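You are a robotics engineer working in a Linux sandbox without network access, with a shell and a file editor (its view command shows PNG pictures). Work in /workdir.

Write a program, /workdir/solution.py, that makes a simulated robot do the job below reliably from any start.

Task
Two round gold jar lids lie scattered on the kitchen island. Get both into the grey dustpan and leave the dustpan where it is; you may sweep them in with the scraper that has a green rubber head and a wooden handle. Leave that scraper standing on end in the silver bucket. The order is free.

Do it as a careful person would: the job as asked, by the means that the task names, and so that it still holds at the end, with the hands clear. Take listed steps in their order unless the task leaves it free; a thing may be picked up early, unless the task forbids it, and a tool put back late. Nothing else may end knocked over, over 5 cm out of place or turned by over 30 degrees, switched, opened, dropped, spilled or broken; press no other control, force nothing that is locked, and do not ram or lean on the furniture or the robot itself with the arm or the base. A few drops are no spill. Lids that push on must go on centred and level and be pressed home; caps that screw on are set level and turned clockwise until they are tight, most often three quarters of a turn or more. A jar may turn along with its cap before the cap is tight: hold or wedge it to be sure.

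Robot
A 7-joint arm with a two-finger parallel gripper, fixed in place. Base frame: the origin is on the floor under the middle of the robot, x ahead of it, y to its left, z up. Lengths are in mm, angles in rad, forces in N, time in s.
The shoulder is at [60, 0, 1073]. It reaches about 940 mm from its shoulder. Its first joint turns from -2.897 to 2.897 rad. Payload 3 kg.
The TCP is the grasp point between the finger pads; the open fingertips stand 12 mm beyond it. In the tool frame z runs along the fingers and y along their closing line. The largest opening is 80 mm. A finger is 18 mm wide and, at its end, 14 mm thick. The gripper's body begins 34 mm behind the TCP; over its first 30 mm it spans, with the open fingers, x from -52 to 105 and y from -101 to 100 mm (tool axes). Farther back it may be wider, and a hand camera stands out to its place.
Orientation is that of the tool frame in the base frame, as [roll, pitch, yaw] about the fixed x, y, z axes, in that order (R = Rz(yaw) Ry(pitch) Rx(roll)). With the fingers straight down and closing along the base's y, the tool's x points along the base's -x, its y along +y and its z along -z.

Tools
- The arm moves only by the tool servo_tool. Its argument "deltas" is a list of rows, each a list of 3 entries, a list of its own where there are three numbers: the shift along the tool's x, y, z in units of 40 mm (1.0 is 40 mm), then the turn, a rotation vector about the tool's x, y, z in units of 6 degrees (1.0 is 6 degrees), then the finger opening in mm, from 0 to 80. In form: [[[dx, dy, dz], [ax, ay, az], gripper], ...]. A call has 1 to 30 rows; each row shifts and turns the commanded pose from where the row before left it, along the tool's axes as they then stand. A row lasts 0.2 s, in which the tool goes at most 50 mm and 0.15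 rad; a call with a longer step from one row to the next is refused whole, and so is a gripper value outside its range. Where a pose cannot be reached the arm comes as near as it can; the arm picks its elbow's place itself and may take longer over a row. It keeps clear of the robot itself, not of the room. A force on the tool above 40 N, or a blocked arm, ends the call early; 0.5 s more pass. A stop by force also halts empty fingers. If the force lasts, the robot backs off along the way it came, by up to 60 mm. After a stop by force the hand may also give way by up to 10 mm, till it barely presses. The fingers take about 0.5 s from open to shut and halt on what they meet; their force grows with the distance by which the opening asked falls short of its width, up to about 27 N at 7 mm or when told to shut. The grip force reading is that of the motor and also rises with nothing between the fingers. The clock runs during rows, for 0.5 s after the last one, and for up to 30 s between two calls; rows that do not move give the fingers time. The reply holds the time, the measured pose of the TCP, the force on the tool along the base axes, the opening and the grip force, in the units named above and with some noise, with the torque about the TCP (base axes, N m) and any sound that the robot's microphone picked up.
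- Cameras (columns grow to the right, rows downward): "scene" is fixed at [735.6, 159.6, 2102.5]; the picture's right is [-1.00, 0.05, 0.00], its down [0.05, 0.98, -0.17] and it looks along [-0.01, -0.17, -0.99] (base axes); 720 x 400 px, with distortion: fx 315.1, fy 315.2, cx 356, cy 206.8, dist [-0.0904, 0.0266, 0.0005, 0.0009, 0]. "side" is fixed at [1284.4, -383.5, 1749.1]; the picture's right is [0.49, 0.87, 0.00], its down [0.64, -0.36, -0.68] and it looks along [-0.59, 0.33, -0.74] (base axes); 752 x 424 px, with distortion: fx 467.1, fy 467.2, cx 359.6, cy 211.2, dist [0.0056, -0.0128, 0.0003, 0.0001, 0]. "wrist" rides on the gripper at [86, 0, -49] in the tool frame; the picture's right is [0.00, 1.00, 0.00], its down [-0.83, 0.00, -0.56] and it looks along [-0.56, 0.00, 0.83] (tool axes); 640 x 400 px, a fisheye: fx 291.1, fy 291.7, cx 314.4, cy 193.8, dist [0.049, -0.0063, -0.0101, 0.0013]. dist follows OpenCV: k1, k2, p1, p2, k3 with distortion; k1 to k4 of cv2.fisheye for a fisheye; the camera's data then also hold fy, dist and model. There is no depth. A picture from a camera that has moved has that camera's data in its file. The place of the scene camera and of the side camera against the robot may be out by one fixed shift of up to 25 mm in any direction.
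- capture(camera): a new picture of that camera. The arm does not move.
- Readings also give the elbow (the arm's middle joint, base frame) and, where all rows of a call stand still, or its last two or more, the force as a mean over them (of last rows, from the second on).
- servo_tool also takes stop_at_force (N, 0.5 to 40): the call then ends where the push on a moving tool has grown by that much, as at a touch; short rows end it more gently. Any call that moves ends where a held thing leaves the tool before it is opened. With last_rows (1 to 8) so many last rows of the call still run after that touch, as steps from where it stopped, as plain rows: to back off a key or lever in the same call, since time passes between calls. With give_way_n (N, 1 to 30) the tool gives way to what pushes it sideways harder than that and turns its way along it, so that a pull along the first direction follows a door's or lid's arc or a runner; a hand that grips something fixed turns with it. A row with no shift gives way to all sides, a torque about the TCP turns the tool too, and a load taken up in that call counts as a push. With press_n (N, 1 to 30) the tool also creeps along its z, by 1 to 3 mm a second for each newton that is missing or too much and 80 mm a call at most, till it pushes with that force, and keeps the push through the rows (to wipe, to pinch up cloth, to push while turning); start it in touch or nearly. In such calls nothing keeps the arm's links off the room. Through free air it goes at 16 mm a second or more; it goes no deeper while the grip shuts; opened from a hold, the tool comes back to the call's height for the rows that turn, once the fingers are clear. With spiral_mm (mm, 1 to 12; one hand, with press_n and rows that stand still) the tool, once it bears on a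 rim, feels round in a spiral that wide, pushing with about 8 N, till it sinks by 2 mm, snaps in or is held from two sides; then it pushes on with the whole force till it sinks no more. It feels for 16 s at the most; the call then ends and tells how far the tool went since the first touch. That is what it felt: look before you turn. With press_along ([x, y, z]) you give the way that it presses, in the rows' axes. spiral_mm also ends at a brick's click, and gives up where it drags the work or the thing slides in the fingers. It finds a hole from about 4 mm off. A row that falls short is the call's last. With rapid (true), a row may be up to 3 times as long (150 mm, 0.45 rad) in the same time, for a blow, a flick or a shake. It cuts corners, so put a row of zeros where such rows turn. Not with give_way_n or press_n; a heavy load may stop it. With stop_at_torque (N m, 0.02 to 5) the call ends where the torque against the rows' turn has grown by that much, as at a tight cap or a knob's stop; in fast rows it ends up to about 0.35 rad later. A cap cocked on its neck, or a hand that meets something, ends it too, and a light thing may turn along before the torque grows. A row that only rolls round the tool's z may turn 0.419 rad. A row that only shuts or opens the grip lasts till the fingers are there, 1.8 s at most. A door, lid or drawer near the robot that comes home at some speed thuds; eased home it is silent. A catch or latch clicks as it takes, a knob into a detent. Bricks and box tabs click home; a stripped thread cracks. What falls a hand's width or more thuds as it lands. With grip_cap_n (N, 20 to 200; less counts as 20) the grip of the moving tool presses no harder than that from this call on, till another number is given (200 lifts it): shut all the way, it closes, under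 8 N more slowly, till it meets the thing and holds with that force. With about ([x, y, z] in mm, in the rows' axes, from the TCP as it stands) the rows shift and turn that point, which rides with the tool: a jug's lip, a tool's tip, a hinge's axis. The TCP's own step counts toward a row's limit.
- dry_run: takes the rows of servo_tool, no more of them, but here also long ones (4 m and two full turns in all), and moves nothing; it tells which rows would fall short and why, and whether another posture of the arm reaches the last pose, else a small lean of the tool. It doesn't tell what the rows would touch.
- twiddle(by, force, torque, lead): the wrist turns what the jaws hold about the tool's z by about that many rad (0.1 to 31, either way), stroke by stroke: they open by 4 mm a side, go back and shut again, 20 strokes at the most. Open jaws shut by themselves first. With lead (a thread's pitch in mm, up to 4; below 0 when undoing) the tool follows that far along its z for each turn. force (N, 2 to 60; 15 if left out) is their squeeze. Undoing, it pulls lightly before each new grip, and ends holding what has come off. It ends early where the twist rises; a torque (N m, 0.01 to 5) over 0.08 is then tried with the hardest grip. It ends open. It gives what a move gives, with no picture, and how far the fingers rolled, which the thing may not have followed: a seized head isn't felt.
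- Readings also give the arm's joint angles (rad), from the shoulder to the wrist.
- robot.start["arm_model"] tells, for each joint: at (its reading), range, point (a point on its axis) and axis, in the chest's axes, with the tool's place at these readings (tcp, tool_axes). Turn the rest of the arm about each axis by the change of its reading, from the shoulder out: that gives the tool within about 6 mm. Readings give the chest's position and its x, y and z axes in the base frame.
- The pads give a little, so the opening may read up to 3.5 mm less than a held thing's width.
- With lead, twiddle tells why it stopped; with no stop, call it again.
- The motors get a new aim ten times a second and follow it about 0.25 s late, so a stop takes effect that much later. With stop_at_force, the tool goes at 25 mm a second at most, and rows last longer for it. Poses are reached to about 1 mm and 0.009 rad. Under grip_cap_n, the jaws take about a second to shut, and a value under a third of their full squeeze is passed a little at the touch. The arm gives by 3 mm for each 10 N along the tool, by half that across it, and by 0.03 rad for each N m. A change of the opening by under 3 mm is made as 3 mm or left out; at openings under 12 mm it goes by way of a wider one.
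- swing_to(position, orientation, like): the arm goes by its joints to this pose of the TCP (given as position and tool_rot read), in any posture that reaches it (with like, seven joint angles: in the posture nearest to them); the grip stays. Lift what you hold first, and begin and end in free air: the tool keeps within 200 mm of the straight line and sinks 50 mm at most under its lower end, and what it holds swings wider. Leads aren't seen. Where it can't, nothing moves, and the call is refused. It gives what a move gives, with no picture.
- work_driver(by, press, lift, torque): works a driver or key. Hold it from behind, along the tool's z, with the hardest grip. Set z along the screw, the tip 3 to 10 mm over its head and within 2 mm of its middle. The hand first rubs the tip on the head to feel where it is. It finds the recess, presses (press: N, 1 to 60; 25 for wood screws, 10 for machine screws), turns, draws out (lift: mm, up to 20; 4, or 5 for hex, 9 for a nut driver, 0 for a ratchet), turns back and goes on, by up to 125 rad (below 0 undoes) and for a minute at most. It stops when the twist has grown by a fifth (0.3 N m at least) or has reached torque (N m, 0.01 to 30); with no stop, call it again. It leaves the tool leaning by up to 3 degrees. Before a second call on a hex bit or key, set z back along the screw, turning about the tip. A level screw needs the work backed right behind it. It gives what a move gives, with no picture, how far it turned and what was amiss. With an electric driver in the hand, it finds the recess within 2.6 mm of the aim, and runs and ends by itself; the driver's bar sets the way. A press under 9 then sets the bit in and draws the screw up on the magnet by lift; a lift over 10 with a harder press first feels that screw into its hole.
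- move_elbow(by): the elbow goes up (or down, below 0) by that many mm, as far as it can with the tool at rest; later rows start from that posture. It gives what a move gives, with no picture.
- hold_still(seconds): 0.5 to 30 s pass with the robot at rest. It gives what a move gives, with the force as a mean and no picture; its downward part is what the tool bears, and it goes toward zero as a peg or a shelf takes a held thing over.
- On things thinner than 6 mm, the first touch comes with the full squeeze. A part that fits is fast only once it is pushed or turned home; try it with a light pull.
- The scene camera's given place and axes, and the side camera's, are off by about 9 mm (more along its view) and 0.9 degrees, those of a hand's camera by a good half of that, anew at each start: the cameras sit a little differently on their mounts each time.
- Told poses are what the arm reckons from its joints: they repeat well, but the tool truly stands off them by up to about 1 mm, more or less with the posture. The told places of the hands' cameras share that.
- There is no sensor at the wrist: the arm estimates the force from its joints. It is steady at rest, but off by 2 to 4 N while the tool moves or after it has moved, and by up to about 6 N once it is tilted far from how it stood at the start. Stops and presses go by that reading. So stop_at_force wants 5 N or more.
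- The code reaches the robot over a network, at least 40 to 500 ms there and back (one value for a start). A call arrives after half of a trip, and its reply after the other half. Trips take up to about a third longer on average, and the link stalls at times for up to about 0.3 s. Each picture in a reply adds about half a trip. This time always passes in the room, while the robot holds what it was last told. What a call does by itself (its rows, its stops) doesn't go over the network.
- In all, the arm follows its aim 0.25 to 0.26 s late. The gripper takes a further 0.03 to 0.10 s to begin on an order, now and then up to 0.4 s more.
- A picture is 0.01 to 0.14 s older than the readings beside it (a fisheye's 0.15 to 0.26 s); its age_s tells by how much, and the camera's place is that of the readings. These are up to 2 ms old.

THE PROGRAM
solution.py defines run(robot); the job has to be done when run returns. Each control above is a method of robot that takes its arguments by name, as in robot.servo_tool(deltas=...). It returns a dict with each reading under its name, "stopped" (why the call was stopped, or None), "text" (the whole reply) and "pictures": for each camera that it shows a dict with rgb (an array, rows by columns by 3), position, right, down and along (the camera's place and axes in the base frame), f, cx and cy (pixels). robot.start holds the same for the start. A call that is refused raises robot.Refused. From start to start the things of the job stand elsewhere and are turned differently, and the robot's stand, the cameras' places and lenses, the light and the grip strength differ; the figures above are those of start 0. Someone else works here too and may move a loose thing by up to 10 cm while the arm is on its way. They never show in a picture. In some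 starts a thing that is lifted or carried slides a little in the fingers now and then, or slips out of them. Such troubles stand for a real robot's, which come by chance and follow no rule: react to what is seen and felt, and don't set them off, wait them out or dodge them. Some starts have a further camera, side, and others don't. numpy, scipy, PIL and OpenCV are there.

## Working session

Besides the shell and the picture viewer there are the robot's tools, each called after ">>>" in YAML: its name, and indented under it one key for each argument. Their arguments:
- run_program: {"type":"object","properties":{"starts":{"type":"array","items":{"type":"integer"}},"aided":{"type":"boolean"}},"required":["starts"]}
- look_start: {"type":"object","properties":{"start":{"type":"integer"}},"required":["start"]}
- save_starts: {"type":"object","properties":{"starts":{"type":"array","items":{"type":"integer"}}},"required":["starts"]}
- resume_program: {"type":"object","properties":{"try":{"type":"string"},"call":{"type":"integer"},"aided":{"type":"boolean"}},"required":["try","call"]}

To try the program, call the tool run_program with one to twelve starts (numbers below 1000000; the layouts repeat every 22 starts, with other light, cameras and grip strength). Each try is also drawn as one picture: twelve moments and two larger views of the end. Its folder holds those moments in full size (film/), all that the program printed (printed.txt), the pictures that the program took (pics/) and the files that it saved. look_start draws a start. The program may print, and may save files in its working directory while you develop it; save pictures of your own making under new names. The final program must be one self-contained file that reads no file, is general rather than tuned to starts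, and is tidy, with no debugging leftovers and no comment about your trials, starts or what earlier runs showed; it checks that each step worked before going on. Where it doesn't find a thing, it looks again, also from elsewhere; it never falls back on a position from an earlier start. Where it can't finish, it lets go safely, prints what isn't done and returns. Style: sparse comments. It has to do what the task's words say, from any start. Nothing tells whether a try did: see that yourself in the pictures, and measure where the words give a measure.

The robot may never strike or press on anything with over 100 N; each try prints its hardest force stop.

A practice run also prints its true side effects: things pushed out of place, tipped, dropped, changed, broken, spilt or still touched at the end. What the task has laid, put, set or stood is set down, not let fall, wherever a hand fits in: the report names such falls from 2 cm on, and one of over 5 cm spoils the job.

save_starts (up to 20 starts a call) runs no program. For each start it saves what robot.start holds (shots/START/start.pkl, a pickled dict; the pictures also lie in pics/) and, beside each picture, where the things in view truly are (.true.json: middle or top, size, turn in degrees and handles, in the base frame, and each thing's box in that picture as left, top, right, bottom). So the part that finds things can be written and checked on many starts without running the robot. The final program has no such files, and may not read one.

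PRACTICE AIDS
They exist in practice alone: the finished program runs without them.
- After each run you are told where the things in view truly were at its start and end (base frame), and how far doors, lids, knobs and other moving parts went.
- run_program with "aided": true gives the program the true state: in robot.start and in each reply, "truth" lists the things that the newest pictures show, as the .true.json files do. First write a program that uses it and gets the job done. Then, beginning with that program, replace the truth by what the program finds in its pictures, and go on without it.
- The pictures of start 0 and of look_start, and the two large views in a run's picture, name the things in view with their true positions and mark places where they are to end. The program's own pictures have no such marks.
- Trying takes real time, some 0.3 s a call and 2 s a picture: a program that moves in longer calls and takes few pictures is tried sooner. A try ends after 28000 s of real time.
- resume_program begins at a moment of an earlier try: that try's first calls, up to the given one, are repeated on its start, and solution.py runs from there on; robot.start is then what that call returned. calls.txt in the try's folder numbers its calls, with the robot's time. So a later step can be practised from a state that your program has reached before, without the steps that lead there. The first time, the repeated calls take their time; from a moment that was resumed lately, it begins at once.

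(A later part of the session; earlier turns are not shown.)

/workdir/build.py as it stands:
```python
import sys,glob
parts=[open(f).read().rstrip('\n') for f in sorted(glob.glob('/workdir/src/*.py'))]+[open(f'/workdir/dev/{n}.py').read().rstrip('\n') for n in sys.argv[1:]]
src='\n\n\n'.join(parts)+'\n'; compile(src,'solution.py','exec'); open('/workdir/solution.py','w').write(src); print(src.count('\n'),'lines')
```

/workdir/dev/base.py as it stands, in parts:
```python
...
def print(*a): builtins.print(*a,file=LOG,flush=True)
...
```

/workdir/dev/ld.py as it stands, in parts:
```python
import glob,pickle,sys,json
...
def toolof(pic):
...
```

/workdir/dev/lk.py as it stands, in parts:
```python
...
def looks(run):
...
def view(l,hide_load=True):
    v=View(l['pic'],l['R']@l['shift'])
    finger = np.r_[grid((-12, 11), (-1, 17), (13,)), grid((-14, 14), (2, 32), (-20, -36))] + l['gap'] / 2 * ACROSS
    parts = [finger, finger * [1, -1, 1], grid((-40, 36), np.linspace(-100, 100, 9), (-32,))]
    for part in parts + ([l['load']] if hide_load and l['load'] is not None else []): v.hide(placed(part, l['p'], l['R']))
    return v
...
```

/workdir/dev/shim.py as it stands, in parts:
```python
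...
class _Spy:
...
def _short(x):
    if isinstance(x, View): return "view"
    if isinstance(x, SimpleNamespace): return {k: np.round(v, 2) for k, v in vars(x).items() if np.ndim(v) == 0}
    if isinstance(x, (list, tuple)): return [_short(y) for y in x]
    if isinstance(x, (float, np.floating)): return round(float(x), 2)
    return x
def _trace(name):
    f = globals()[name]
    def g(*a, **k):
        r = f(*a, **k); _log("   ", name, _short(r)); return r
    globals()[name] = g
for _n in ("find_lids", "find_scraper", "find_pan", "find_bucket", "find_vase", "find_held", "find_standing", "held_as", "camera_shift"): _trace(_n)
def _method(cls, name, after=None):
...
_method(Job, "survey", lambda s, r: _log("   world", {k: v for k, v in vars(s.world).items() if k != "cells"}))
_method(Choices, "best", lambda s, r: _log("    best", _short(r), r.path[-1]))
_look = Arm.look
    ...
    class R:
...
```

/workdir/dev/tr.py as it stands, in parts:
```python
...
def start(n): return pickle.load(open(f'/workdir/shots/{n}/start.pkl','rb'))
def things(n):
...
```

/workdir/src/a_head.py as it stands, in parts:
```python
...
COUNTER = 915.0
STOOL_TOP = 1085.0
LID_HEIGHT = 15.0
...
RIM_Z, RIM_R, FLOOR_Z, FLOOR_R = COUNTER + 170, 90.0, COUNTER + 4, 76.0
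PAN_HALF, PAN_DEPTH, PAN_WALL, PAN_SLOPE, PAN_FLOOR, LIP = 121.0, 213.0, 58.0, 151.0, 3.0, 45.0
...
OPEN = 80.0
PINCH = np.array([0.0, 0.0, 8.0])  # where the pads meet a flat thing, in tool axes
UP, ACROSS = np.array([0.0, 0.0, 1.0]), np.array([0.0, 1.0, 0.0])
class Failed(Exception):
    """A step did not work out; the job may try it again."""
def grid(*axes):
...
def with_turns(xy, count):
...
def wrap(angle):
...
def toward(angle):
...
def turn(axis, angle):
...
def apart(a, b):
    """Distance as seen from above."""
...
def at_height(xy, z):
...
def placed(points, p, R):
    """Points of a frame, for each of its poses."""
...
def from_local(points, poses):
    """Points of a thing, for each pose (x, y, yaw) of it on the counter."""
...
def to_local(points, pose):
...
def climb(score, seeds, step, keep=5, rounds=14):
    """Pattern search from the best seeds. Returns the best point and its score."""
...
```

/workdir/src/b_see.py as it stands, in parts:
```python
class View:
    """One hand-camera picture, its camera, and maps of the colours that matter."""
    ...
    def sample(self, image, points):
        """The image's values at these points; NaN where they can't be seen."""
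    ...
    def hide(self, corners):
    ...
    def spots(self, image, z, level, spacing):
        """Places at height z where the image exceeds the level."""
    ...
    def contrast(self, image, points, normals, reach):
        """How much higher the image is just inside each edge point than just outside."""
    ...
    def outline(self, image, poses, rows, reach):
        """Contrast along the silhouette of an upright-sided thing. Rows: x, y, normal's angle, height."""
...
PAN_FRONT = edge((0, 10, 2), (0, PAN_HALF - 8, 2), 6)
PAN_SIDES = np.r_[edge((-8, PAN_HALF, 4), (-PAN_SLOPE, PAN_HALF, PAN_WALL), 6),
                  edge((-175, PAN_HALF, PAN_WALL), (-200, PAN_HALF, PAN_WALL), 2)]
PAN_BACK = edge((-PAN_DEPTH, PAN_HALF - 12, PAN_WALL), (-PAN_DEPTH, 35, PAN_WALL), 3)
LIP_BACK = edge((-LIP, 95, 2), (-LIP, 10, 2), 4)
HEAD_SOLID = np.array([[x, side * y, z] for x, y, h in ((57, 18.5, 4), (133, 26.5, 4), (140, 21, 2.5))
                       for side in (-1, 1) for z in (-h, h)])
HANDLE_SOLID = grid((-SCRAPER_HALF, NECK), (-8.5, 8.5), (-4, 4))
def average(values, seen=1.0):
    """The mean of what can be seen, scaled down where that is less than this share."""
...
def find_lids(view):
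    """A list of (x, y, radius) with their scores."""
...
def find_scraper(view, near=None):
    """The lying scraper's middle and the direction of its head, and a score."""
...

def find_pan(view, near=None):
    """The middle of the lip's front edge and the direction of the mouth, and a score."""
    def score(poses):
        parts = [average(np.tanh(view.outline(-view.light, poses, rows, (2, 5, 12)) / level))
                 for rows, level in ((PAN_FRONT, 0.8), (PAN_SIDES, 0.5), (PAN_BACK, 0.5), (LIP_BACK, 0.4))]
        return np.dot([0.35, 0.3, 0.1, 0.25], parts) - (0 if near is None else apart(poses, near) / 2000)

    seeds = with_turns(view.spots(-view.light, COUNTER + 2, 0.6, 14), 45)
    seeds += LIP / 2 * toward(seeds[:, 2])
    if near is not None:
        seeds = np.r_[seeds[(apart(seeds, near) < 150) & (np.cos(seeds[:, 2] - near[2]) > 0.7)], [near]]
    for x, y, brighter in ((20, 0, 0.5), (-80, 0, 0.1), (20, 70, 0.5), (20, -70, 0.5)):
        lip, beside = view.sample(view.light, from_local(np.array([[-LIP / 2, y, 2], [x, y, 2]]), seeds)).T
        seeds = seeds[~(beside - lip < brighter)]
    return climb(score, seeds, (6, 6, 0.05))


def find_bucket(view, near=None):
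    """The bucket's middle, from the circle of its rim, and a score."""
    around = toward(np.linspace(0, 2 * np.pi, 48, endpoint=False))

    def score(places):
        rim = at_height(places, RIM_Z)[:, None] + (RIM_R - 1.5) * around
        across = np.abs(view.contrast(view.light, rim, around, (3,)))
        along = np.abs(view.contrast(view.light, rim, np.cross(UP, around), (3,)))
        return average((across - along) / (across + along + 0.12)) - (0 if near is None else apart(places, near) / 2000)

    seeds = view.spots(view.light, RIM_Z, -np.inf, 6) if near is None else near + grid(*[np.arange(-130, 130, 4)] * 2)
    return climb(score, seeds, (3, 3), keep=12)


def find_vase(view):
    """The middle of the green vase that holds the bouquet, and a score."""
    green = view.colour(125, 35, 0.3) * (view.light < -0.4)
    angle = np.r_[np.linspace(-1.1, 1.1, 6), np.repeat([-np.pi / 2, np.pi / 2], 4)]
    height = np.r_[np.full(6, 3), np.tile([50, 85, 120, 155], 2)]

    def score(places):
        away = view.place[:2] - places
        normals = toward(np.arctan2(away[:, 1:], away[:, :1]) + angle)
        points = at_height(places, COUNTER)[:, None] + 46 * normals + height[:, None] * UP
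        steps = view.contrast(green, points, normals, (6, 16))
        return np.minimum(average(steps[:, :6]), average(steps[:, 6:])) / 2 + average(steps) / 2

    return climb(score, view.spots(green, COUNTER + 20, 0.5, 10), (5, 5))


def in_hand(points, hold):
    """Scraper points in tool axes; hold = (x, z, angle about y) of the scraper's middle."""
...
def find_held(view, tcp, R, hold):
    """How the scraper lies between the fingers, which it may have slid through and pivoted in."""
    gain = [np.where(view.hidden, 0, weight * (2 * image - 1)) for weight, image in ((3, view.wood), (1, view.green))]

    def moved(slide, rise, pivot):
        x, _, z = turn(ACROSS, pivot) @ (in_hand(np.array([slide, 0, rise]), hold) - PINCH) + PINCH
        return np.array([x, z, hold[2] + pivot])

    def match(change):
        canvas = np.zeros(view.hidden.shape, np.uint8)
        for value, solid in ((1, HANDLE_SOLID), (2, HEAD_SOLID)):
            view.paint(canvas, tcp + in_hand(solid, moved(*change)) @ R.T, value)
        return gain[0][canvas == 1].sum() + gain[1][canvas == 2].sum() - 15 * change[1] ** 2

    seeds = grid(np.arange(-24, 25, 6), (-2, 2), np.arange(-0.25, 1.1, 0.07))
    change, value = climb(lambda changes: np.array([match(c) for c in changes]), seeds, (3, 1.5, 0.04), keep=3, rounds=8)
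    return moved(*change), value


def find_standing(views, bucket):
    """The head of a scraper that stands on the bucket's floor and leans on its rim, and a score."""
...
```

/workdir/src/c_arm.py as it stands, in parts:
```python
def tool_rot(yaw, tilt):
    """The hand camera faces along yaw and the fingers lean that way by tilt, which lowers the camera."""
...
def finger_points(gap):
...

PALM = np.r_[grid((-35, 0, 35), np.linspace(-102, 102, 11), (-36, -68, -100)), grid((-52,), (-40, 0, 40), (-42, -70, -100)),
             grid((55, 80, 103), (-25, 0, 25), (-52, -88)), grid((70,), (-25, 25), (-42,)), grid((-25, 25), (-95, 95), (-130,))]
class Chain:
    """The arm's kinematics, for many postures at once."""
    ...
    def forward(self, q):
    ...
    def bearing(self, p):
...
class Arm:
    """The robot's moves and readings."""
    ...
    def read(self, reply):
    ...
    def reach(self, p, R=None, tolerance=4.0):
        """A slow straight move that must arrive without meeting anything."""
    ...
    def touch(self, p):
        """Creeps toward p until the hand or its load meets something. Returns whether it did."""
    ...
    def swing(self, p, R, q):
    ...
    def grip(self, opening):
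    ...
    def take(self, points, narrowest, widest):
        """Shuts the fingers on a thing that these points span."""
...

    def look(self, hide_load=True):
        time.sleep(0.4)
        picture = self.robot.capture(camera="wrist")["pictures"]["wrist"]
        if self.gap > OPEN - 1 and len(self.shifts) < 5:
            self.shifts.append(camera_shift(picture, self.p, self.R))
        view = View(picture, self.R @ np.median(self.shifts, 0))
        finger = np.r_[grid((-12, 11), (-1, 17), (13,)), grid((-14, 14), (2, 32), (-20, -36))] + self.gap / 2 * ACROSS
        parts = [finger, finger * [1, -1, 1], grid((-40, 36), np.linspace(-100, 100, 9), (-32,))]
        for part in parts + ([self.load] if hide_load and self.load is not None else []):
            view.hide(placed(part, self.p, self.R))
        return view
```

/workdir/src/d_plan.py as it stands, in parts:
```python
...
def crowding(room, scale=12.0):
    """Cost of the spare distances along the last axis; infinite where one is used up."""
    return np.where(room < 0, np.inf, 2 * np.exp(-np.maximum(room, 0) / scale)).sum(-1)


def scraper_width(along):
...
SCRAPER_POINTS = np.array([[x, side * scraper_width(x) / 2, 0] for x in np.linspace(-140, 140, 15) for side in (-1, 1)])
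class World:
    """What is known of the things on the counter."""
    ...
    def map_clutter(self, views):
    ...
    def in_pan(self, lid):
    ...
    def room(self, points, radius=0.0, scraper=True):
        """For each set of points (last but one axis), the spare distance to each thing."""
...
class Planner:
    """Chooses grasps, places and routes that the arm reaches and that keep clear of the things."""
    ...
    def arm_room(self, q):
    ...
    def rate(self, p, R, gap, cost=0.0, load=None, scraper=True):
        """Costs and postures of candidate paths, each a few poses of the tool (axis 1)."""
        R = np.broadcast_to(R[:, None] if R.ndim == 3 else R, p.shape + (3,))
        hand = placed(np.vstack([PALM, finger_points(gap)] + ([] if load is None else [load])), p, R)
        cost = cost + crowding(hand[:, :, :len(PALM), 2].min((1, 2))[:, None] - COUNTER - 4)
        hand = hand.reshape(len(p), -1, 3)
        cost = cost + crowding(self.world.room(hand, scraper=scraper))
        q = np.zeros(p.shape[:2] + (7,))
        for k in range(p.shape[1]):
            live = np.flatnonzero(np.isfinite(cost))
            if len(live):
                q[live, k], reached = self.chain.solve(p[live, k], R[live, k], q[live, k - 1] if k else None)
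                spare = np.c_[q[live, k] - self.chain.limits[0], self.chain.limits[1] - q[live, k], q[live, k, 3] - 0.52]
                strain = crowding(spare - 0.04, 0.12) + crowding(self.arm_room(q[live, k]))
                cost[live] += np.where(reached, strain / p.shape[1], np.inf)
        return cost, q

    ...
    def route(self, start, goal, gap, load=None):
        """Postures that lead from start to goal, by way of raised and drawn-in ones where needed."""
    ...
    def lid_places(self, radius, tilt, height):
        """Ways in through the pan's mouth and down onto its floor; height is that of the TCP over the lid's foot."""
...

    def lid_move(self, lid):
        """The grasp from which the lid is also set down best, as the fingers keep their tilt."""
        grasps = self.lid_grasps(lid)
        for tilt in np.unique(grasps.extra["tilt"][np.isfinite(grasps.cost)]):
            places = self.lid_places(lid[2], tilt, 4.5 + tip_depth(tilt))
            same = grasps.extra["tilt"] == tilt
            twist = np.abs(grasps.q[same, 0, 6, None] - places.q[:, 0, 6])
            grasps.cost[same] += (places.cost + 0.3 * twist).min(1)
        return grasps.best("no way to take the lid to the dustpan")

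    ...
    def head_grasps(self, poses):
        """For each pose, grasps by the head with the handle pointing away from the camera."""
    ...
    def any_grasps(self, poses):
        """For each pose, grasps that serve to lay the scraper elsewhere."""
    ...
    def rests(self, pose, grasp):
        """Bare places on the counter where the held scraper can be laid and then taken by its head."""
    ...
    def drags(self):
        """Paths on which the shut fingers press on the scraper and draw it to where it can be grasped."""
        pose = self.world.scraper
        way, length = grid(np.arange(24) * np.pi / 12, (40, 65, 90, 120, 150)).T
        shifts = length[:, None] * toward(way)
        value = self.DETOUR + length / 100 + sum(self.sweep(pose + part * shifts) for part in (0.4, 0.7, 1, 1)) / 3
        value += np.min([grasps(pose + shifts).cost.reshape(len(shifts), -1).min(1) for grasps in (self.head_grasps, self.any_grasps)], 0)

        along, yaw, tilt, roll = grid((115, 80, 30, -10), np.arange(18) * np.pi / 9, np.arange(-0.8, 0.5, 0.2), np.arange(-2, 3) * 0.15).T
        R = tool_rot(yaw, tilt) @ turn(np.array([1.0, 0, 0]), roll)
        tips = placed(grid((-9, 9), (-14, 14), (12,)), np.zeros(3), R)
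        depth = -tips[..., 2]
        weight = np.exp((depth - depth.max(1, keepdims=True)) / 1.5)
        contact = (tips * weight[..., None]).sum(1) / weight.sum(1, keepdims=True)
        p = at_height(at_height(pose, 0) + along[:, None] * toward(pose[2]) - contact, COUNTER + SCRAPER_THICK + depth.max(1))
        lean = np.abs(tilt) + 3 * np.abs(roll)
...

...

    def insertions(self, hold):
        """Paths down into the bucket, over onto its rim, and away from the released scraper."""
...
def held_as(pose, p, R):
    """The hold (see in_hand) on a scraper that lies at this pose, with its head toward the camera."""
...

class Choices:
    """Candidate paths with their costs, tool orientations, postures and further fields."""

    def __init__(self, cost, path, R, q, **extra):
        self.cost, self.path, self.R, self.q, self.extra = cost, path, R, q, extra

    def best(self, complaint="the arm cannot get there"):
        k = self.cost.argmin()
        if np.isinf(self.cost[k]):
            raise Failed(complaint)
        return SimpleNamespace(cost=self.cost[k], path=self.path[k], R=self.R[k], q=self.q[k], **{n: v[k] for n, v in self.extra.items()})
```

```bash
cd /workdir; python - <<'E'
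s=open('src/c_arm.py').read()
old=s[s.index("        finger = np.r_[grid((-12, 11)"):s.index("        return view\n")]
new='''        for part in blind_parts(self.gap):
            view.hide(placed(part, self.p, self.R))
        if hide_load and self.load is not None:
            view.hide(placed(self.load, self.p, self.R))
'''
s=s.replace(old,new)
s=s.replace('''PALM = np.r_[''','''def blind_parts(gap):
    """The pieces of the hand that its camera sees."""
    finger = np.r_[grid((-12, 11), (-1, 17), (13,)), grid((-14, 14), (2, 32), (-20, -36))] + gap / 2 * ACROSS
    return [finger, finger * [1, -1, 1]] + [grid((-40, 36), (y, y + 25), (-32,)) for y in range(-100, 100, 25)]


PALM = np.r_[''')
open('src/c_arm.py','w').write(s)
s=open('dev/lk.py').read()
a=s.index("    finger = np.r_"); b=s.index("    for part in parts")
s=s[:a]+"    parts=blind_parts(l['gap'])\n"+s[b:]
open('dev/lk.py','w').write(s)
E
cd dev; python - <<'E'
from lk import *
L=looks('007_start0'); ims=[]
for l in L:
    if l['id'] in ('016','049','130','147'):
        v=view(l); im=np.ascontiguousarray(l['pic']['rgb'][...,::-1])
        c,_=cv2.findContours(np.uint8(v.hidden),cv2.RETR_LIST,cv2.CHAIN_APPROX_NONE); cv2.drawContours(im,c,-1,(0,255,255),1); ims.append(im)
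        print(l['id'],find_pan(v,np.array([843,146,4.72])),find_bucket(v,np.array([778.,-210])))
    if l['id'] in ('125','130','132'): print(find_held(view(l,False),l['p'],l['R'],np.array([-92.07,46.7,0.35])))
cv2.imwrite('../pics/m.png',np.vstack([np.hstack(ims[:2]),np.hstack(ims[2:])]))
import re
ch=Chain(start(0)); E=[]
for line in open('../runs/007_start0/log.txt'):
    m=re.search(r' p (\[.*?\]) F.* q \[(.*?)\]',line)
    if m: E.append(ch.forward(np.array([list(map(float,m[2].split()))]))[0][0]-eval(m[1]))
E=np.array(E); print(E.mean(0),E.std(0))
E
```

```text
016 (array([859. , 144.9,   4.8]), np.float64(0.36917036636986106)) (array([ 778., -210.]), np.float64(-2.08200141787529e-05))
049 (array([854.4, 151.2,   4.7]), np.float64(0.29301016642938293)) (array([ 778., -210.]), np.float64(-2.08200141787529e-05))
(array([-93.2,  48.4,   0.3]), np.float64(12221.492248535156))
130 (array([843. , 146. ,   4.7]), np.float64(0.0)) (array([ 783.6, -207.9]), np.float64(0.1102151039902124))
(array([-95.8,  49.2,   0.3]), np.float64(11542.285099029541))
(array([-92.6,  48.7,   0.4]), np.float64(11864.158675804734))
147 (array([846.1, 145.2,   4.7]), np.float64(0.7578329065544843)) (array([ 778.9, -213.2]), np.float64(0.23136176903800743))
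[-0.2 -0.3 -0.3] [1.1 2.5 2.6]
```

View /workdir/pics/m.png

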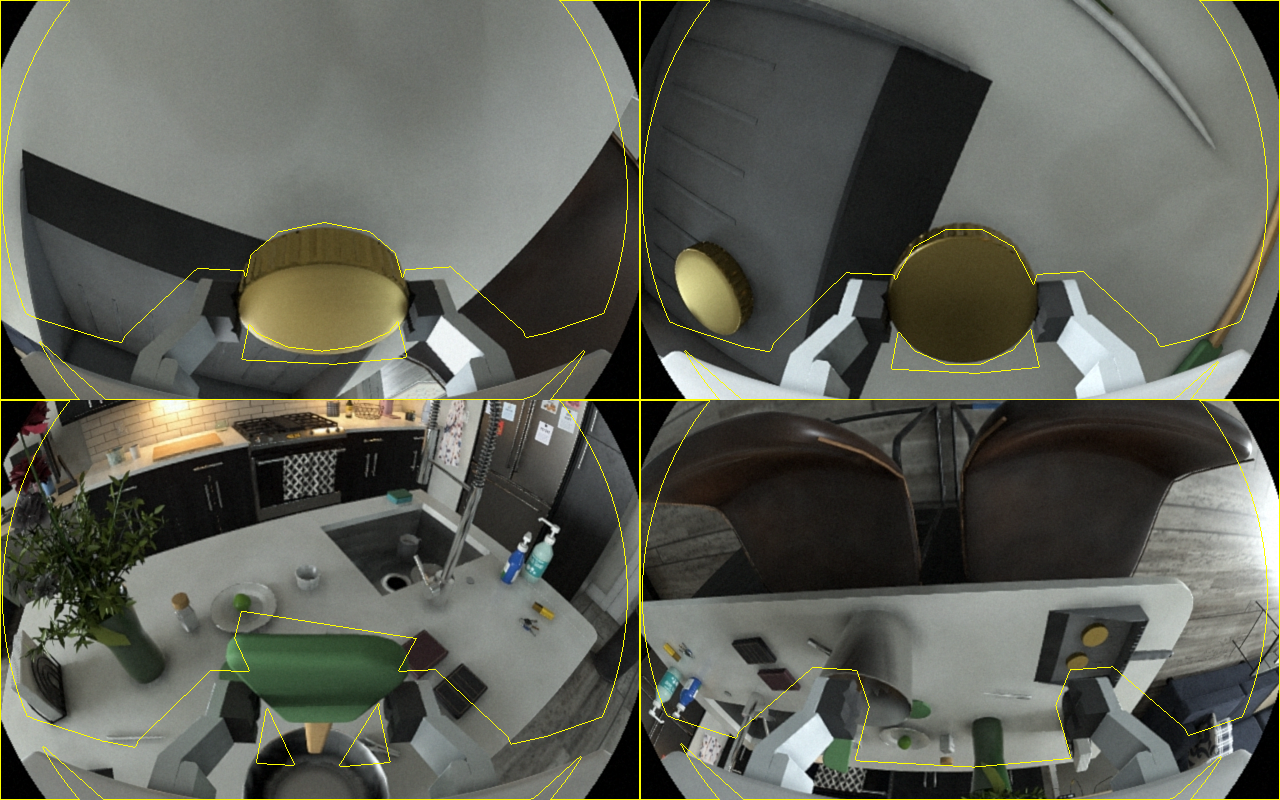

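```bash
cd /workdir; python - <<'E'
s=open('src/c_arm.py').read()
a=s.index('def blind_parts'); b=s.index('PALM = np.r_[')
s=s[:a]+'''def blind_parts(gap):
    """The pieces of the hand that its camera sees."""
    tip = grid((-11, 11), (-1, 17), (13, -7))
    root = np.r_[grid((-12, 12), (3, 19), (-7,)), grid((-13, 13), (10, 29), (-20, -36))]
    fingers = [(part + gap / 2 * ACROSS) * [1, side, 1] for part in (tip, root) for side in (-1, 1)]
    return fingers + [grid((-40, 25), (y, y + 25), (-34,)) for y in range(-100, 100, 25)]


'''+s[b:]
s=s.replace("def look(self, hide_load=True):","def look(self):").replace('''        if hide_load and self.load is not None:
            view.hide(placed(self.load, self.p, self.R))
''','')
open('src/c_arm.py','w').write(s)

s=open('src/b_see.py').read()
a=s.index('def find_pan('); b=s.index('def find_vase(')
s=s[:a]+'''def find_pan(view, near=None):
    """The middle of the lip's front edge and the direction of the mouth, and a score."""
    def score(poses):
        parts = [np.tanh(view.outline(-view.light, poses, rows, (2, 5, 12)) / level)
                 for rows, level in ((PAN_FRONT, 0.8), (PAN_SIDES, 0.5), (PAN_BACK, 0.5), (LIP_BACK, 0.4))]
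        if near is not None:
            return average(np.hstack(parts), 0.3) - (apart(poses, near) / 40) ** 2 - (3 * (poses[:, 2] - near[2])) ** 2
        return np.dot([0.35, 0.3, 0.1, 0.25], [average(part) for part in parts])

    if near is not None:
        return climb(score, near + grid((-8, 0, 8), (-8, 0, 8), (-0.03, 0, 0.03)), (3, 3, 0.015))
    seeds = with_turns(view.spots(-view.light, COUNTER + 2, 0.6, 14), 45)
    seeds += LIP / 2 * toward(seeds[:, 2])
    for x, y, brighter in ((20, 0, 0.5), (-80, 0, 0.1), (20, 70, 0.5), (20, -70, 0.5)):
        lip, beside = view.sample(view.light, from_local(np.array([[-LIP / 2, y, 2], [x, y, 2]]), seeds)).T
        seeds = seeds[~(beside - lip < brighter)]
    return climb(score, seeds, (6, 6, 0.05))


def find_bucket(view, near=None):
    """The bucket's middle, from the circle of its rim, and a score."""
    around = toward(np.linspace(0, 2 * np.pi, 72, endpoint=False))

    def score(places):
        rim = at_height(places, RIM_Z)[:, None] + (RIM_R - 1.5) * around
        across = np.abs(view.contrast(view.light, rim, around, (3,)))
        along = np.abs(view.contrast(view.light, rim, np.cross(UP, around), (3,)))
        edges = (across - along) / (across + along + 0.12)
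        return average(edges) if near is None else average(edges, 0.3) - (apart(places, near) / 50) ** 2

    seeds = view.spots(view.light, RIM_Z, -np.inf, 6) if near is None else near + grid(*[np.arange(-20, 21, 2)] * 2)
    return climb(score, seeds, (3, 3), keep=12)


'''+s[b:]
s=s.replace("return gain[0][canvas == 1].sum() + gain[1][canvas == 2].sum() - 15 * change[1] ** 2",
 "return gain[0][canvas == 1].sum() + gain[1][canvas == 2].sum() - 15 * change[1] ** 2 + 2e4 * min(change[2], 0)")
s=s.replace("np.arange(-0.25, 1.1, 0.07)","np.arange(0, 1.2, 0.07)")
open('src/b_see.py','w').write(s)
s=open('dev/lk.py').read()
open('dev/lk.py','w').write(s)
E
cd dev; python - <<'E'
from lk import *
L=looks('007_start0'); ims=[]
for l in L:
    if l['id'] in ('016','049','130','132'):
        v=view(l,l['gap']>50)
        if l['gap']<50:
            h=find_held(v,l['p'],l['R'],np.array([-92.07,46.7,0.35])); print(h)
            for s in (HEAD_SOLID,HANDLE_SOLID): v.hide(placed(in_hand(s*[1,1.1,1.3],h[0]),l['p'],l['R']))
        im=np.ascontiguousarray(l['pic']['rgb'][...,::-1])
        c,_=cv2.findContours(np.uint8(v.hidden),cv2.RETR_LIST,cv2.CHAIN_APPROX_NONE); cv2.drawContours(im,c,-1,(0,255,255),1); ims.append(im[200:])
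        for d in ((0,0),(30,0),(0,30),(-30,0),(0,-30),(60,50)):
            print(l['id'],d,find_pan(v,np.array([843+d[0],146+d[1],4.72])) if l['gap']>50 else find_bucket(v,np.array([778.,-210])+d))
cv2.imwrite('../pics/m.png',np.vstack([np.hstack(ims[:2]),np.hstack(ims[2:])]))
E
```

```text
016 (0, 0) (array([850. , 147.3,   4.7]), np.float64(0.8802648643524783))
016 (30, 0) (array([869.6, 146.1,   4.7]), np.float64(0.8749468105993493))
016 (0, 30) (array([847.9, 173.1,   4.7]), np.float64(0.2741746885650316))
016 (-30, 0) (array([817.9, 145.8,   4.7]), np.float64(0.6264565214456265))
016 (0, -30) (array([838.7, 121. ,   4.7]), np.float64(0.22656243671626836))
016 (60, 50) (array([905.8, 183.2,   4.7]), np.float64(-0.10619209074000183))
049 (0, 0) (array([848.9, 148.7,   4.7]), np.float64(0.8196775293530338))
049 (30, 0) (array([872.2, 148.8,   4.7]), np.float64(0.7713164332656824))
049 (0, 30) (array([848.3, 156.2,   4.6]), np.float64(0.49810072543534967))
049 (-30, 0) (array([813.3, 149.2,   4.7]), np.float64(0.4097346152667841))
049 (0, -30) (array([847. , 116.7,   4.7]), np.float64(0.20299964575004412))
049 (60, 50) (array([899.6, 208.1,   4.7]), np.float64(-0.15595219876910005))
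(array([-95.1,  49. ,   0.3]), np.float64(11850.141208648682))
130 (0, 0) (array([ 780.7, -208.3]), np.float64(0.7212260112945814))
130 (30, 0) (array([ 781.3, -208.1]), np.float64(0.4268410516184411))
130 (0, 30) (array([ 779.8, -202. ]), np.float64(0.46167091472979155))
130 (-30, 0) (array([ 744.8, -204.3]), np.float64(0.4961899263266011))
130 (0, -30) (array([ 779.5, -231.3]), np.float64(0.2918432215123094))
130 (60, 50) (array([ 836.1, -160.4]), np.float64(0.01175367140625059))
(array([-94.3,  49.2,   0.3]), np.float64(11851.265419290401))
132 (0, 0) (array([ 780.7, -208.7]), np.float64(0.698305680544525))
132 (30, 0) (array([ 782.3, -208.2]), np.float64(0.4275487311497716))
132 (0, 30) (array([ 780.4, -200.6]), np.float64(0.49296471941593556))
132 (-30, 0) (array([ 747.9, -200. ]), np.float64(0.4391868360057831))
132 (0, -30) (array([ 779.7, -233.5]), np.float64(0.195235366979875))
132 (60, 50) (array([ 833.3, -160. ]), np.float64(0.033642619706539284))
```

View /workdir/pics/m.png

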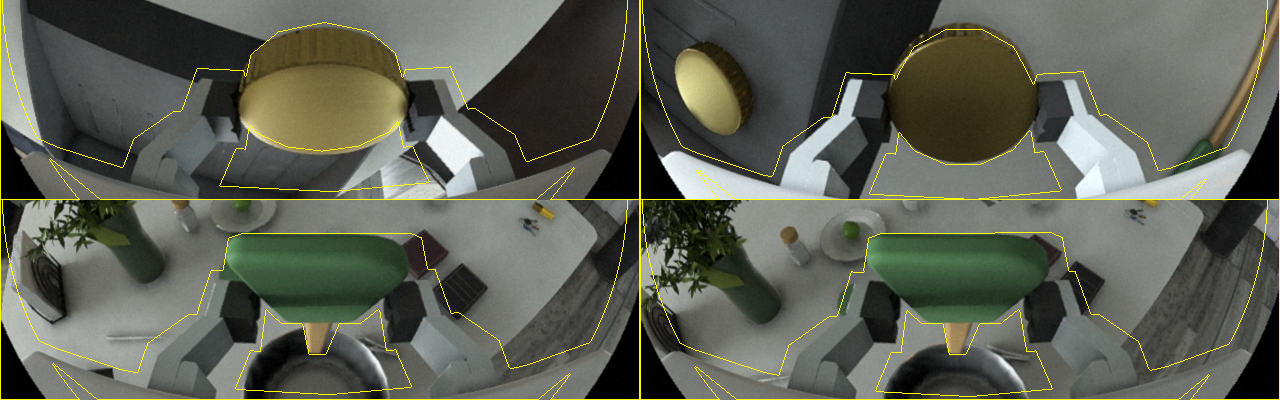

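```bash
cd /workdir; python - <<'E'
s=open('src/b_see.py').read()
s=s.replace("return average(np.hstack(parts), 0.3) - (apart(poses, near) / 40) ** 2 - (3 * (poses[:, 2] - near[2])) ** 2",
            "return average(np.hstack(parts), 0.3) - apart(poses, near) / 700 - np.abs(poses[:, 2] - near[2]) / 4")
s=s.replace("return climb(score, near + grid((-8, 0, 8), (-8, 0, 8), (-0.03, 0, 0.03)), (3, 3, 0.015))",
            "return climb(score, near + grid(*[np.arange(-108, 109, 9)] * 2, np.arange(-6, 7) * 0.06), (4, 4, 0.025))")
s=s.replace("average(edges, 0.3) - (apart(places, near) / 50) ** 2","average(edges, 0.3) - apart(places, near) / 700").replace("np.arange(-20, 21, 2)","np.arange(-111, 112, 3)")
open('src/b_see.py','w').write(s)

s=open('src/a_head.py').read()
s=s.replace("STOOL_TOP = 1085.0","STOOL_TOP = 1098.0")
open('src/a_head.py','w').write(s)

s=open('src/d_plan.py').read()
s=s.replace('''    return np.where(room < 0, np.inf, 2 * np.exp(-np.maximum(room, 0) / scale)).sum(-1)''',
'''    tight = np.exp(-np.maximum(room, 0) / scale)
    return np.where(room < 0, np.inf, 2 * tight + 2 * tight ** 4).sum(-1)''')
s=s.replace('''        q = np.zeros(p.shape[:2] + (7,))
        for k in range(p.shape[1]):
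            live = np.flatnonzero(np.isfinite(cost))
''','''        q, strain = np.zeros(p.shape[:2] + (7,)), np.zeros(len(p))
        for k in range(p.shape[1]):
            live = np.flatnonzero(np.isfinite(cost + strain))
''').replace('''                strain = crowding(spare - 0.04, 0.12) + crowding(self.arm_room(q[live, k]))
                cost[live] += np.where(reached, strain / p.shape[1], np.inf)
        return cost, q''','''                here = crowding(spare - 0.04, 0.12) / 2 + crowding(self.arm_room(q[live, k]))
                strain[live] = np.maximum(strain[live], np.where(reached, here, np.inf))
        return cost + strain, q''')
s=s.replace('''    def lid_move(self, lid):
        """The grasp from which the lid is also set down best, as the fingers keep their tilt."""''','''    def lid_moves(self, lid):
        """Grasps rated also by how well the lid is then set down, as the fingers keep their tilt."""''').replace('''        return grasps.best("no way to take the lid to the dustpan")''','''        return grasps''')
a=s.index('class Choices:')
s=s[:a]+'''class Choices:
    """Candidate paths with their costs, tool orientations, postures and further fields."""

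    def __init__(self, cost, path, R, q, **extra):
        self.cost, self.q = cost, q
        self.fields = dict(extra, cost=cost, path=path, q=q, R=np.broadcast_to(R[:, None] if R.ndim == 3 else R, path.shape + (3,)))

    def best(self, near=None):
        cost = self.cost + (0 if near is None else 6 * np.abs(self.q[:, 0] - near).max(1))
        if np.isinf(cost.min()):
            raise Failed("the arm has no room for its next move")
        return SimpleNamespace(**{name: values[cost.argmin()] for name, values in self.fields.items()})
'''
s=s.replace('grasps.extra["tilt"]','grasps.fields["tilt"]')
open('src/d_plan.py','w').write(s)
E
cat > dev/t6.py <<'E'
from ld import *
def world(n):
    T=things(n); w=World(); w.lids=[np.r_[T['lids'][0],30.5],np.r_[T['lids'][1],27]]; w.scraper=T['scraper']; w.pan=T['pan']; w.bucket=T['bucket']; w.vase=T['vase']
    pts=at_height(grid(*[np.arange(-w.SPAN,w.SPAN,w.CELL)]*2),COUNTER)
    c=(apart(pts,T['W']([880,480]))<58)
    for t in np.linspace(-1,1,15): c|=apart(pts,T['W'](np.array([620,420])+71*t*np.array([0.8,-0.6])))<13
    w.cells=ndimage.gaussian_filter(c.reshape(w.cells.shape)*1.0,1.5)
    return w
D=lambda a:np.degrees(a).round().astype(int)
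def simulate(w,P,lids=True):
    out=''; ok=False
    try:
        for k in range(2):
            if not lids: w.lids=[]; break
            g=P.lid_moves(w.lids[0]).best(); lid=w.lids.pop(0); pl=P.lid_places(lid[2],g.tilt,g.path[-1,2]-COUNTER).best()
            c=pl.path[-1]+pl.R[0]@PINCH; w.lids.append(np.r_[c[:2],lid[2]]); out+='L c%.1f t%d %s| '%(g.cost,D(g.tilt),to_local(c,w.pan)[:2].round())
        for it in range(4):
            G=P.head_grasps(w.scraper[None]); A=P.any_grasps(w.scraper[None]); N=P.drags() if min(G.cost.min(),A.cost.min())>8 else None
            c=[G.cost.min(),A.cost.min(),N.cost.min() if N else np.inf]; out+=' %s '%np.round(c,1)
            if np.argmin(c)==0: break
            if np.argmin(c)==1:
                r=A.best(); pose=w.scraper; w.scraper=None; pl=P.rests(pose,r).best(); R=pl.R[0]; c_=pl.path[-1]+R@PINCH; yaw=np.arctan2(-R[0,1],R[1,1])-r.flip
                w.scraper=np.r_[(c_-r.along*toward(yaw))[:2],yaw]; out+='RELAY s%d flip%d t%d to c%.1f d%d turn%d |'%(r.along,D(r.flip),D(r.tilt),pl.cost,apart(w.scraper,pose),D(wrap(yaw-pose[2])))
            else:
                N=N.best(); sh=N.path[3]-N.path[1]; hand=placed(np.r_[PALM,finger_points(0)],N.path,N.R).reshape(-1,3)
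                out+='DRAG s%d %s hand%s arm%s '%(N.along,(sh@turn(UP,w.scraper[2])).round()[:2],w.room(hand,scraper=False)[-3:-1].round(),P.arm_room(N.q).min(0)[[-5,-4,-2,-1]].round()); w.scraper=w.scraper+sh
        g=G.best(); out+='H s%d t%d '%(g.along,D(g.tilt))
        hold=held_as(w.scraper,g.path[-1],g.R[0]); I=P.insertions(hold).best(); out+='I c%.1f'%I.cost; ok=True
    except Failed as e: out+=' FAILED '+str(e)
    return ok,out
if __name__=='__main__':
  for n in map(int,sys.argv[1:]):
    w=world(n); P=Planner(Chain(start(n)),w); t0=time.time()
    print(n,simulate(w,P)[1],'%.0fs'%(time.time()-t0),flush=True)
E
cd dev; (python t6.py 0 6 7 8 1 3 5 9 10 > o1.txt &  python t6.py 16 18 2 4 11 12 13 19 20 > o2.txt; wait); cat o1.txt o2.txt
```

```text
0 L c4.0 t0 [-95. -44.]| L c8.4 t-23 [-95.  22.]|  [ inf  inf 13.4] DRAG s80 [  60. -104.] hand[  0. 102.] arm[ 67. 108.  21.  36.]  [1.  5.1 inf] H s100 t11 I c0.3 5s
6 L c3.4 t14 [-115.   22.]| L c5.7 t14 [-155.  -44.]|  [ inf  inf 22.5] DRAG s115 [132.  70.] hand[27. 36.] arm[86. 25. 62. 53.]  [8.6 6.8 inf] RELAY s35 flip0 t-11 to c1.2 d26 turn28 | [0.4 4.7 inf] H s100 t20 I c0.5 6s
7 L c3.7 t0 [-115.  -22.]| L c6.8 t14 [-95.  44.]|  [ inf  inf 18.9] DRAG s115 [132.  70.] hand[26. 29.] arm[100.  11. 105.  53.]  [0.5 5.1 inf] H s100 t20 I c0.3 5s
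8 L c4.0 t0 [-95. -44.]| L c8.5 t-23 [-95.  22.]|  [ inf  inf 11.1] DRAG s-10 [-44. -79.] hand[46. 69.] arm[ 73. 108.  30.  46.]  [inf 4.6 inf] RELAY s35 flip0 t0 to c2.1 d34 turn-119 | [0.5 4.6 inf] H s100 t11 I c0.3 7s
1 L c3.4 t14 [-115.   22.]| L c6.3 t14 [-155.  -44.]|  [1.1 5.8 inf] H s100 t20 I c0.3 2s
3 L c3.4 t14 [-115.   22.]| L c5.9 t14 [-155.  -44.]|  [inf 8.9 9. ] RELAY s-25 flip0 t-23 to c1.9 d113 turn-75 | [0.5 4.4 inf] H s100 t11 I c0.3 7s
5 L c3.4 t14 [-115.  -22.]| L c5.7 t14 [-155.   44.]|  [7.6 9.2 inf] H s100 t29 I c0.5 2s
9 L c3.6 t14 [-115.  -22.]| L c5.9 t14 [-155.   44.]|  [1.8 6.2 inf] H s100 t11 I c0.3 2s
10 L c3.4 t14 [-115.   22.]| L c6.2 t14 [-155.  -44.]|  [1.5 6.  inf] H s100 t20 I c0.3 2s
16 L c3.4 t14 [-115.   22.]| L c5.8 t14 [-155.  -44.]|  [ inf  inf 14.6] DRAG s80 [132.  70.] hand[46. 22.] arm[110.  22. 132.  54.]  [2.8 6.2 inf] H s100 t11 I c0.3 5s
18 L c3.4 t14 [-115.   22.]| L c5.8 t14 [-155.  -44.]|  [ inf  inf 12.1] DRAG s80 [134.  68.] hand[36. 30.] arm[113.  18. 137.  46.]  [1.3 5.6 inf] H s100 t11 I c0.3 5s
2 L c3.4 t14 [-115.   22.]| L c5.8 t14 [-155.  -44.]|  [ inf 12.4 10.1] DRAG s80 [124.  84.] hand[31. 37.] arm[109.  29. 142.  48.]  [0.5 4.4 inf] H s100 t11 I c0.3 6s
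4 L c3.4 t14 [-115.   22.]| L c5.8 t14 [-155.  -44.]|  [ inf  9.  12.7] RELAY s5 flip180 t-23 to c3.3 d177 turn-160 | [0.8 4.4 inf] H s100 t11 I c0.3 7s
11 L c3.4 t14 [-115.   22.]| L c6.4 t-23 [-155.  -44.]|  [0.6 5.6 inf] H s100 t20 I c0.3 2s
12 L c3.6 t14 [-115.  -22.]| L c5.9 t14 [-155.   44.]|  [3.1 6.3 inf] H s112 t11 I c0.5 2s
13 L c3.6 t14 [-115.  -22.]| L c6.2 t14 [-155.   44.]|  [1.  5.1 inf] H s100 t20 I c0.3 2s
19 L c3.4 t14 [-115.  -22.]| L c5.7 t14 [-155.   44.]|  [3.4 7.6 inf] H s100 t20 I c0.3 2s
20 L c3.6 t14 [-115.  -22.]| L c5.8 t14 [-155.   44.]|  [inf 7.4 inf] RELAY s-25 flip180 t-34 to c4.8 d202 turn-35 | [0.5 4.5 inf] H s100 t11 I c0.4 4s
```

```bash
cd /workdir; python - <<'E'
s=open('src/d_plan.py').read()
s=s.replace('''    tight = np.exp(-np.maximum(room, 0) / scale)
    return np.where(room < 0, np.inf, 2 * tight + 2 * tight ** 4).sum(-1)''','''    tight = np.exp(-np.maximum(room / scale, -1))
    return np.where(room < -scale / 4, np.inf, 2 * tight + 2 * tight ** 4).sum(-1)''')
s=s.replace("crowding(spare - 0.04, 0.12)","crowding(spare - 0.06, 0.12)")
s=s.replace("grid((115, 80, 30, -10), np.arange(18) * np.pi / 9, np.arange(-0.8, 0.5, 0.2), np.arange(-2, 3) * 0.15).T","grid((115, 95, 75, 30, -10), np.arange(24) * np.pi / 12, np.arange(-0.8, 0.55, 0.13), np.arange(-2, 3) * 0.13).T")
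open('src/d_plan.py','w').write(s)
E
cat > src/e_job.py <<'E'
class Job:
    """Looks, does the next thing that is undone, and looks again."""
    ROUNDS = 16
    # bearing from the middle of the work, distance from the shoulder, height, tilt
    LOOKOUTS = ((0, 400, 1300, 0.1), (-0.15, 550, 1290, 0.3), (-0.35, 500, 1320, 0.3), (0.15, 500, 1290, 0.25),
                (0, 620, 1340, 0), (0.5, 400, 1300, 0.1), (-0.8, 450, 1300, 0.1), (0.9, 400, 1300, 0.1))
    FINDERS = (("pan", find_pan, 0.65), ("bucket", find_bucket, 0.38), ("vase", find_vase, 0.36), ("scraper", find_scraper, 0.45))

    def __init__(self, robot):
        self.arm, self.world, self.chain = Arm(robot), World(), Chain(robot.start)
        self.plan = Planner(self.chain, self.world)
        scene = View(robot.start["pictures"]["scene"])
        self.bearing = self.chain.bearing(scene.place + scene.axes[2] * (COUNTER - scene.place[2]) / scene.axes[2, 2])
        self.grasp, self.doubted = None, set()

    def travel(self, goal):
        way = self.plan.route(self.arm.q, goal, self.arm.gap, self.arm.load)
        for start, end in zip(way, way[1:]):
            hops = int(np.abs((end - start) * [1, 1, 1, 1, 0.6, 0.6, 0.3]).max() / 0.45) + 1
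            postures = np.linspace(start, end, hops + 1)[1:]
            for p, R, q in zip(*self.chain.forward(postures)[:2], postures):
                self.arm.swing(p, R, q)

    def lookouts(self):
        for aside, distance, z, tilt in self.LOOKOUTS:
            yaw = np.array([self.bearing + aside])
            p = at_height(self.chain.shoulder + distance * toward(yaw), z)
            cost, q = self.plan.rate(p[:, None], tool_rot(yaw, tilt), OPEN)
            if cost[0] < 4:
                try:
                    self.travel(q[0, 0])
                except Failed:
                    continue
                yield self.arm.look()

    def survey(self):
        """Looks from one place after another until all things are found."""
        world, views, scores, sightings = self.world, [], {}, []
        earlier = dict(vars(world))
        for view in self.lookouts():
            views.append(view)
            for name, finder, enough in self.FINDERS:
                pose, score = finder(view)
                if score > scores.get(name, enough):
                    unmoved = earlier[name] is not None and apart(pose, earlier[name]) < 10 and np.all(np.abs(wrap(pose - earlier[name])[2:]) < 0.04)
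                    scores[name] = score
                    setattr(world, name, earlier[name] if unmoved else pose)
            sightings += [(score - apart(lid, view.place) / 2000, lid) for lid, score in find_lids(view)]
            world.lids = []
            for _, lid in sorted(sightings, key=lambda sighting: -sighting[0]):
                if len(world.lids) < 2 and all(apart(lid, other) > 35 for other in world.lids):
                    world.lids.append(lid)
            if len(views) > 1 and "bucket" in scores:
                head, score = find_standing(views, world.bucket)
                if score > max(0.5, scores.get("scraper", 0)):
                    scores["head"], world.head = score, head
                if len(world.lids) == 2 and {"pan", "vase"} <= set(scores) and {"scraper", "head"} & set(scores):
                    break
        if not views:
            raise Failed("no place to look from")
        world.head = world.head if "head" in scores else None
        world.scraper = world.scraper if "scraper" in scores and "head" not in scores else None
        world.map_clutter(views)

    def loose_lids(self):
        return [k for k, lid in enumerate(self.world.lids) if self.world.pan is None or not self.world.in_pan(lid)]

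    def undone(self):
        missing = 2 - len(self.world.lids) + len(self.loose_lids())
        return [f"{missing} of the lids not seen in the dustpan"] * (missing > 0) + ["scraper not seen standing in the bucket"] * (self.world.head is None)

    def approach(self, choices, check):
        """Goes to the start of the best move, looks from there and plans anew, until the move starts where the hand is."""
        arm = self.arm
        move = choices().best()
        for _ in range(4):
            self.travel(move.q[0])
            check(arm.look())
            move = choices().best(arm.q)
            if np.linalg.norm(move.path[0] - arm.p) < 25 and np.abs(move.q[0] - arm.q).max() < 0.3:
                arm.line(move.path[0], move.R[0], 10)
                return move
        raise Failed("the things keep changing their places")

    def confirm(self, name, finder, view):
        """Updates where a container stands. One that can't be made out is looked for afresh, once."""
        pose, score = finder(view, getattr(self.world, name))
        if score > 0.52:
            setattr(self.world, name, pose)
        elif name not in self.doubted:
            self.doubted.add(name)
            raise Failed(f"the {name} is not seen where it stood")

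    def move_lid(self, k):
        arm, world, plan = self.arm, self.world, self.plan

        def check_lid(view):
            seen = [lid for lid, _ in find_lids(view) if apart(lid, world.lids[k]) < 20]
            if not seen:
                raise Failed("the lid is no longer where it lay")
            world.lids[k] = seen[0]

        def check_pan(view):
            view.hide(placed(arm.load, arm.p, arm.R))
            self.confirm("pan", find_pan, view)

        grasp = self.grasp = self.approach(lambda: plan.lid_moves(world.lids[k]), check_lid)
        arm.reach(grasp.path[2], grasp.R[2])
        radius = world.lids[k][2]
        rim = at_height(world.lids[k], COUNTER) + radius * toward(np.arange(12) * np.pi / 6)
        arm.take(np.r_[rim, rim + LID_HEIGHT * UP], 2 * radius - 9, 2 * radius + 7)
        del world.lids[k]
        arm.line(grasp.path[1], grasp.R[1], 10)

        place = self.approach(lambda: plan.lid_places(radius, grasp.tilt, grasp.path[2, 2] - COUNTER), check_pan)
        arm.reach(place.path[2], place.R[2])
        arm.touch(place.path[3] - 7 * UP)
        arm.line(arm.p + UP)
        arm.grip(arm.gap + 14)
        world.lids.append(np.r_[(arm.p + arm.R @ PINCH)[:2], radius])
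        arm.line(place.path[2] + 45 * UP, place.R[2], 10)
        arm.grip(OPEN)

    def check_scraper(self, view):
        pose, score = find_scraper(view, self.world.scraper)
        if score < 0.35 or apart(pose, self.world.scraper) > 25 or abs(wrap(pose[2] - self.world.scraper[2])) > 0.2:
            raise Failed("the scraper is no longer where it lay")
        self.world.scraper = pose

    def pinch(self, grasps):
        """Takes the scraper off the counter and lifts it. Returns how it lay, and where the hand was."""
        arm, world = self.arm, self.world
        grasp = self.grasp = self.approach(lambda: grasps(world.scraper[None]), self.check_scraper)
        arm.reach(grasp.path[2] + 5 * UP, grasp.R[2], 3)
        arm.touch(grasp.path[2] - 6 * UP)
        arm.line(arm.p + 2 * UP)
        pose, width = world.scraper, scraper_width(grasp.along)
        arm.take(from_local(SCRAPER_POINTS, pose), width - 9, width + 8)
        world.scraper, p = None, arm.p
        arm.line(grasp.path[0], grasp.R[0], 8)
        return pose, p

    def drag(self):
        arm = self.arm
        move = self.approach(self.plan.drags, self.check_scraper)
        arm.grip(0)
        arm.reach(move.path[1] + 7 * UP, move.R[1])
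        if not arm.touch(move.path[1] - 7 * UP):
            raise Failed("the fingers did not meet the scraper")
        arm.line(arm.p - 2.5 * UP)
        start = arm.p
        arm.line(start + move.path[3] - move.path[1] - 2 * UP, move.R[3], 6, 25)
        self.world.scraper = self.world.scraper + at_height(arm.p - start, 0)
        arm.line(arm.p + 50 * UP, step=10)
        arm.grip(OPEN)

    def lay_elsewhere(self):
        arm = self.arm
        pose, p = self.pinch(self.plan.any_grasps)
        rest = self.plan.rests(pose, self.grasp).best()
        self.travel(rest.q[0])
        arm.reach(at_height(rest.path[2], p[2] + 8), rest.R[2])
        arm.touch(at_height(rest.path[2], p[2] - 1))
        arm.grip(OPEN)
        arm.line(rest.path[0], rest.R[0], 10)

    def stand_in_bucket(self):
        arm, world = self.arm, self.world
        hold = first_hold = held_as(*self.pinch(self.plan.head_grasps), self.grasp.R[2])

        def check_hold(view):
            nonlocal hold
            hold, _ = find_held(view, arm.p, arm.R, first_hold)
            arm.load = np.r_[in_hand(SCRAPER_POINTS, hold), in_hand(SCRAPER_POINTS[:2], hold) + [0, 0, 20]]

        def check_bucket(view):
            check_hold(view)
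            for solid in (HEAD_SOLID, HANDLE_SOLID):
                view.hide(placed(in_hand(solid * [1, 1.1, 1.3], hold), arm.p, arm.R))
            self.confirm("bucket", find_bucket, view)

        check_hold(arm.look())
        entry = self.approach(lambda: self.plan.insertions(hold), check_bucket)
        for p, R in zip(entry.path[1:4], entry.R[1:4]):
            arm.reach(p, R)
        down = entry.path[4] - entry.path[3]
        arm.touch(entry.path[4] + 1.2 * down)
        arm.line(arm.p - down / 15)
        arm.grip(OPEN)
        world.head = arm.p
        arm.line(entry.path[5], entry.R[5], 10)

    def work_on_scraper(self):
        poses = self.world.scraper[None]
        costs = {self.stand_in_bucket: self.plan.head_grasps(poses).cost.min(), self.lay_elsewhere: self.plan.any_grasps(poses).cost.min()}
        if min(costs.values()) > 8:
            costs[self.drag] = self.plan.drags().cost.min()
        min(costs, key=costs.get)()

    def let_go(self):
        """Puts what is held back where it was taken from, and draws the open hand up."""
        arm = self.arm
        try:
            if arm.load is not None:
                self.travel(self.grasp.q[0])
                arm.line(self.grasp.path[2] + 8 * UP, self.grasp.R[2], 5, 5) or arm.touch(self.grasp.path[2] - 3 * UP)
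        except Failed:
            if arm.load is not None:
                arm.line(at_height(arm.p, COUNTER), step=5, force=5)
        if arm.load is not None:
            arm.grip(arm.gap + 14)
        if arm.p[2] < COUNTER + 80:
            arm.line(at_height(arm.p, COUNTER + 80), step=10, force=10)
        arm.grip(OPEN)

    def finish(self):
        world = self.world
        for _ in range(self.ROUNDS):
            try:
                self.survey()
                if not self.undone():
                    return
                if self.loose_lids() and world.pan is not None:
                    self.move_lid(min(self.loose_lids(), key=lambda k: apart(world.lids[k], world.pan)))
                elif world.scraper is not None and world.bucket is not None:
                    self.work_on_scraper()
            except Failed as trouble:
                print(f"Trying again: {trouble}.")
                self.let_go()


def run(robot):
    job = Job(robot)
    job.finish()
    print("Not done: " + "; ".join(job.undone()) + "." if job.undone() else "Both lids lie in the dustpan and the scraper stands in the bucket.")
E
python - <<'E'
s=open('/workdir/dev/shim.py').read()
s=s.replace('''_method(Choices, "best"''','''Job.FINDERS = tuple((n, globals()[f.__name__], e) for n, f, e in Job.FINDERS)
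Job.ROUNDS = 10
_method(Choices, "best"''').replace('''    globals()[name] = g''','''    g.__name__ = name; globals()[name] = g''').replace("{k: np.round(v, 2) for k, v in vars(x).items() if np.ndim(v) == 0}","{k: round(float(v), 2) for k, v in vars(x).items() if np.ndim(v) == 0}")
open('/workdir/dev/shim.py','w').write(s)
E
python build.py shim; cd dev; python t6.py 0 7
```

```text
1090 lines
0 L c4.1 t0 [-95. -44.]| L c8.5 t-23 [-95.  22.]|  [ inf  inf 14.5] DRAG s75 [  60. -104.] hand[  2. 104.] arm[69. 99.  4. 37.]  [1.  5.1 inf] H s100 t11 I c0.3 5s
7 L c3.7 t0 [-115.  -22.]| L c6.8 t14 [-95.  44.]|  [inf inf 19.] DRAG s115 [132.  70.] hand[32. 27.] arm[102.  22. 107.  48.]  [0.5 5.1 inf] H s100 t20 I c0.3 6s
```

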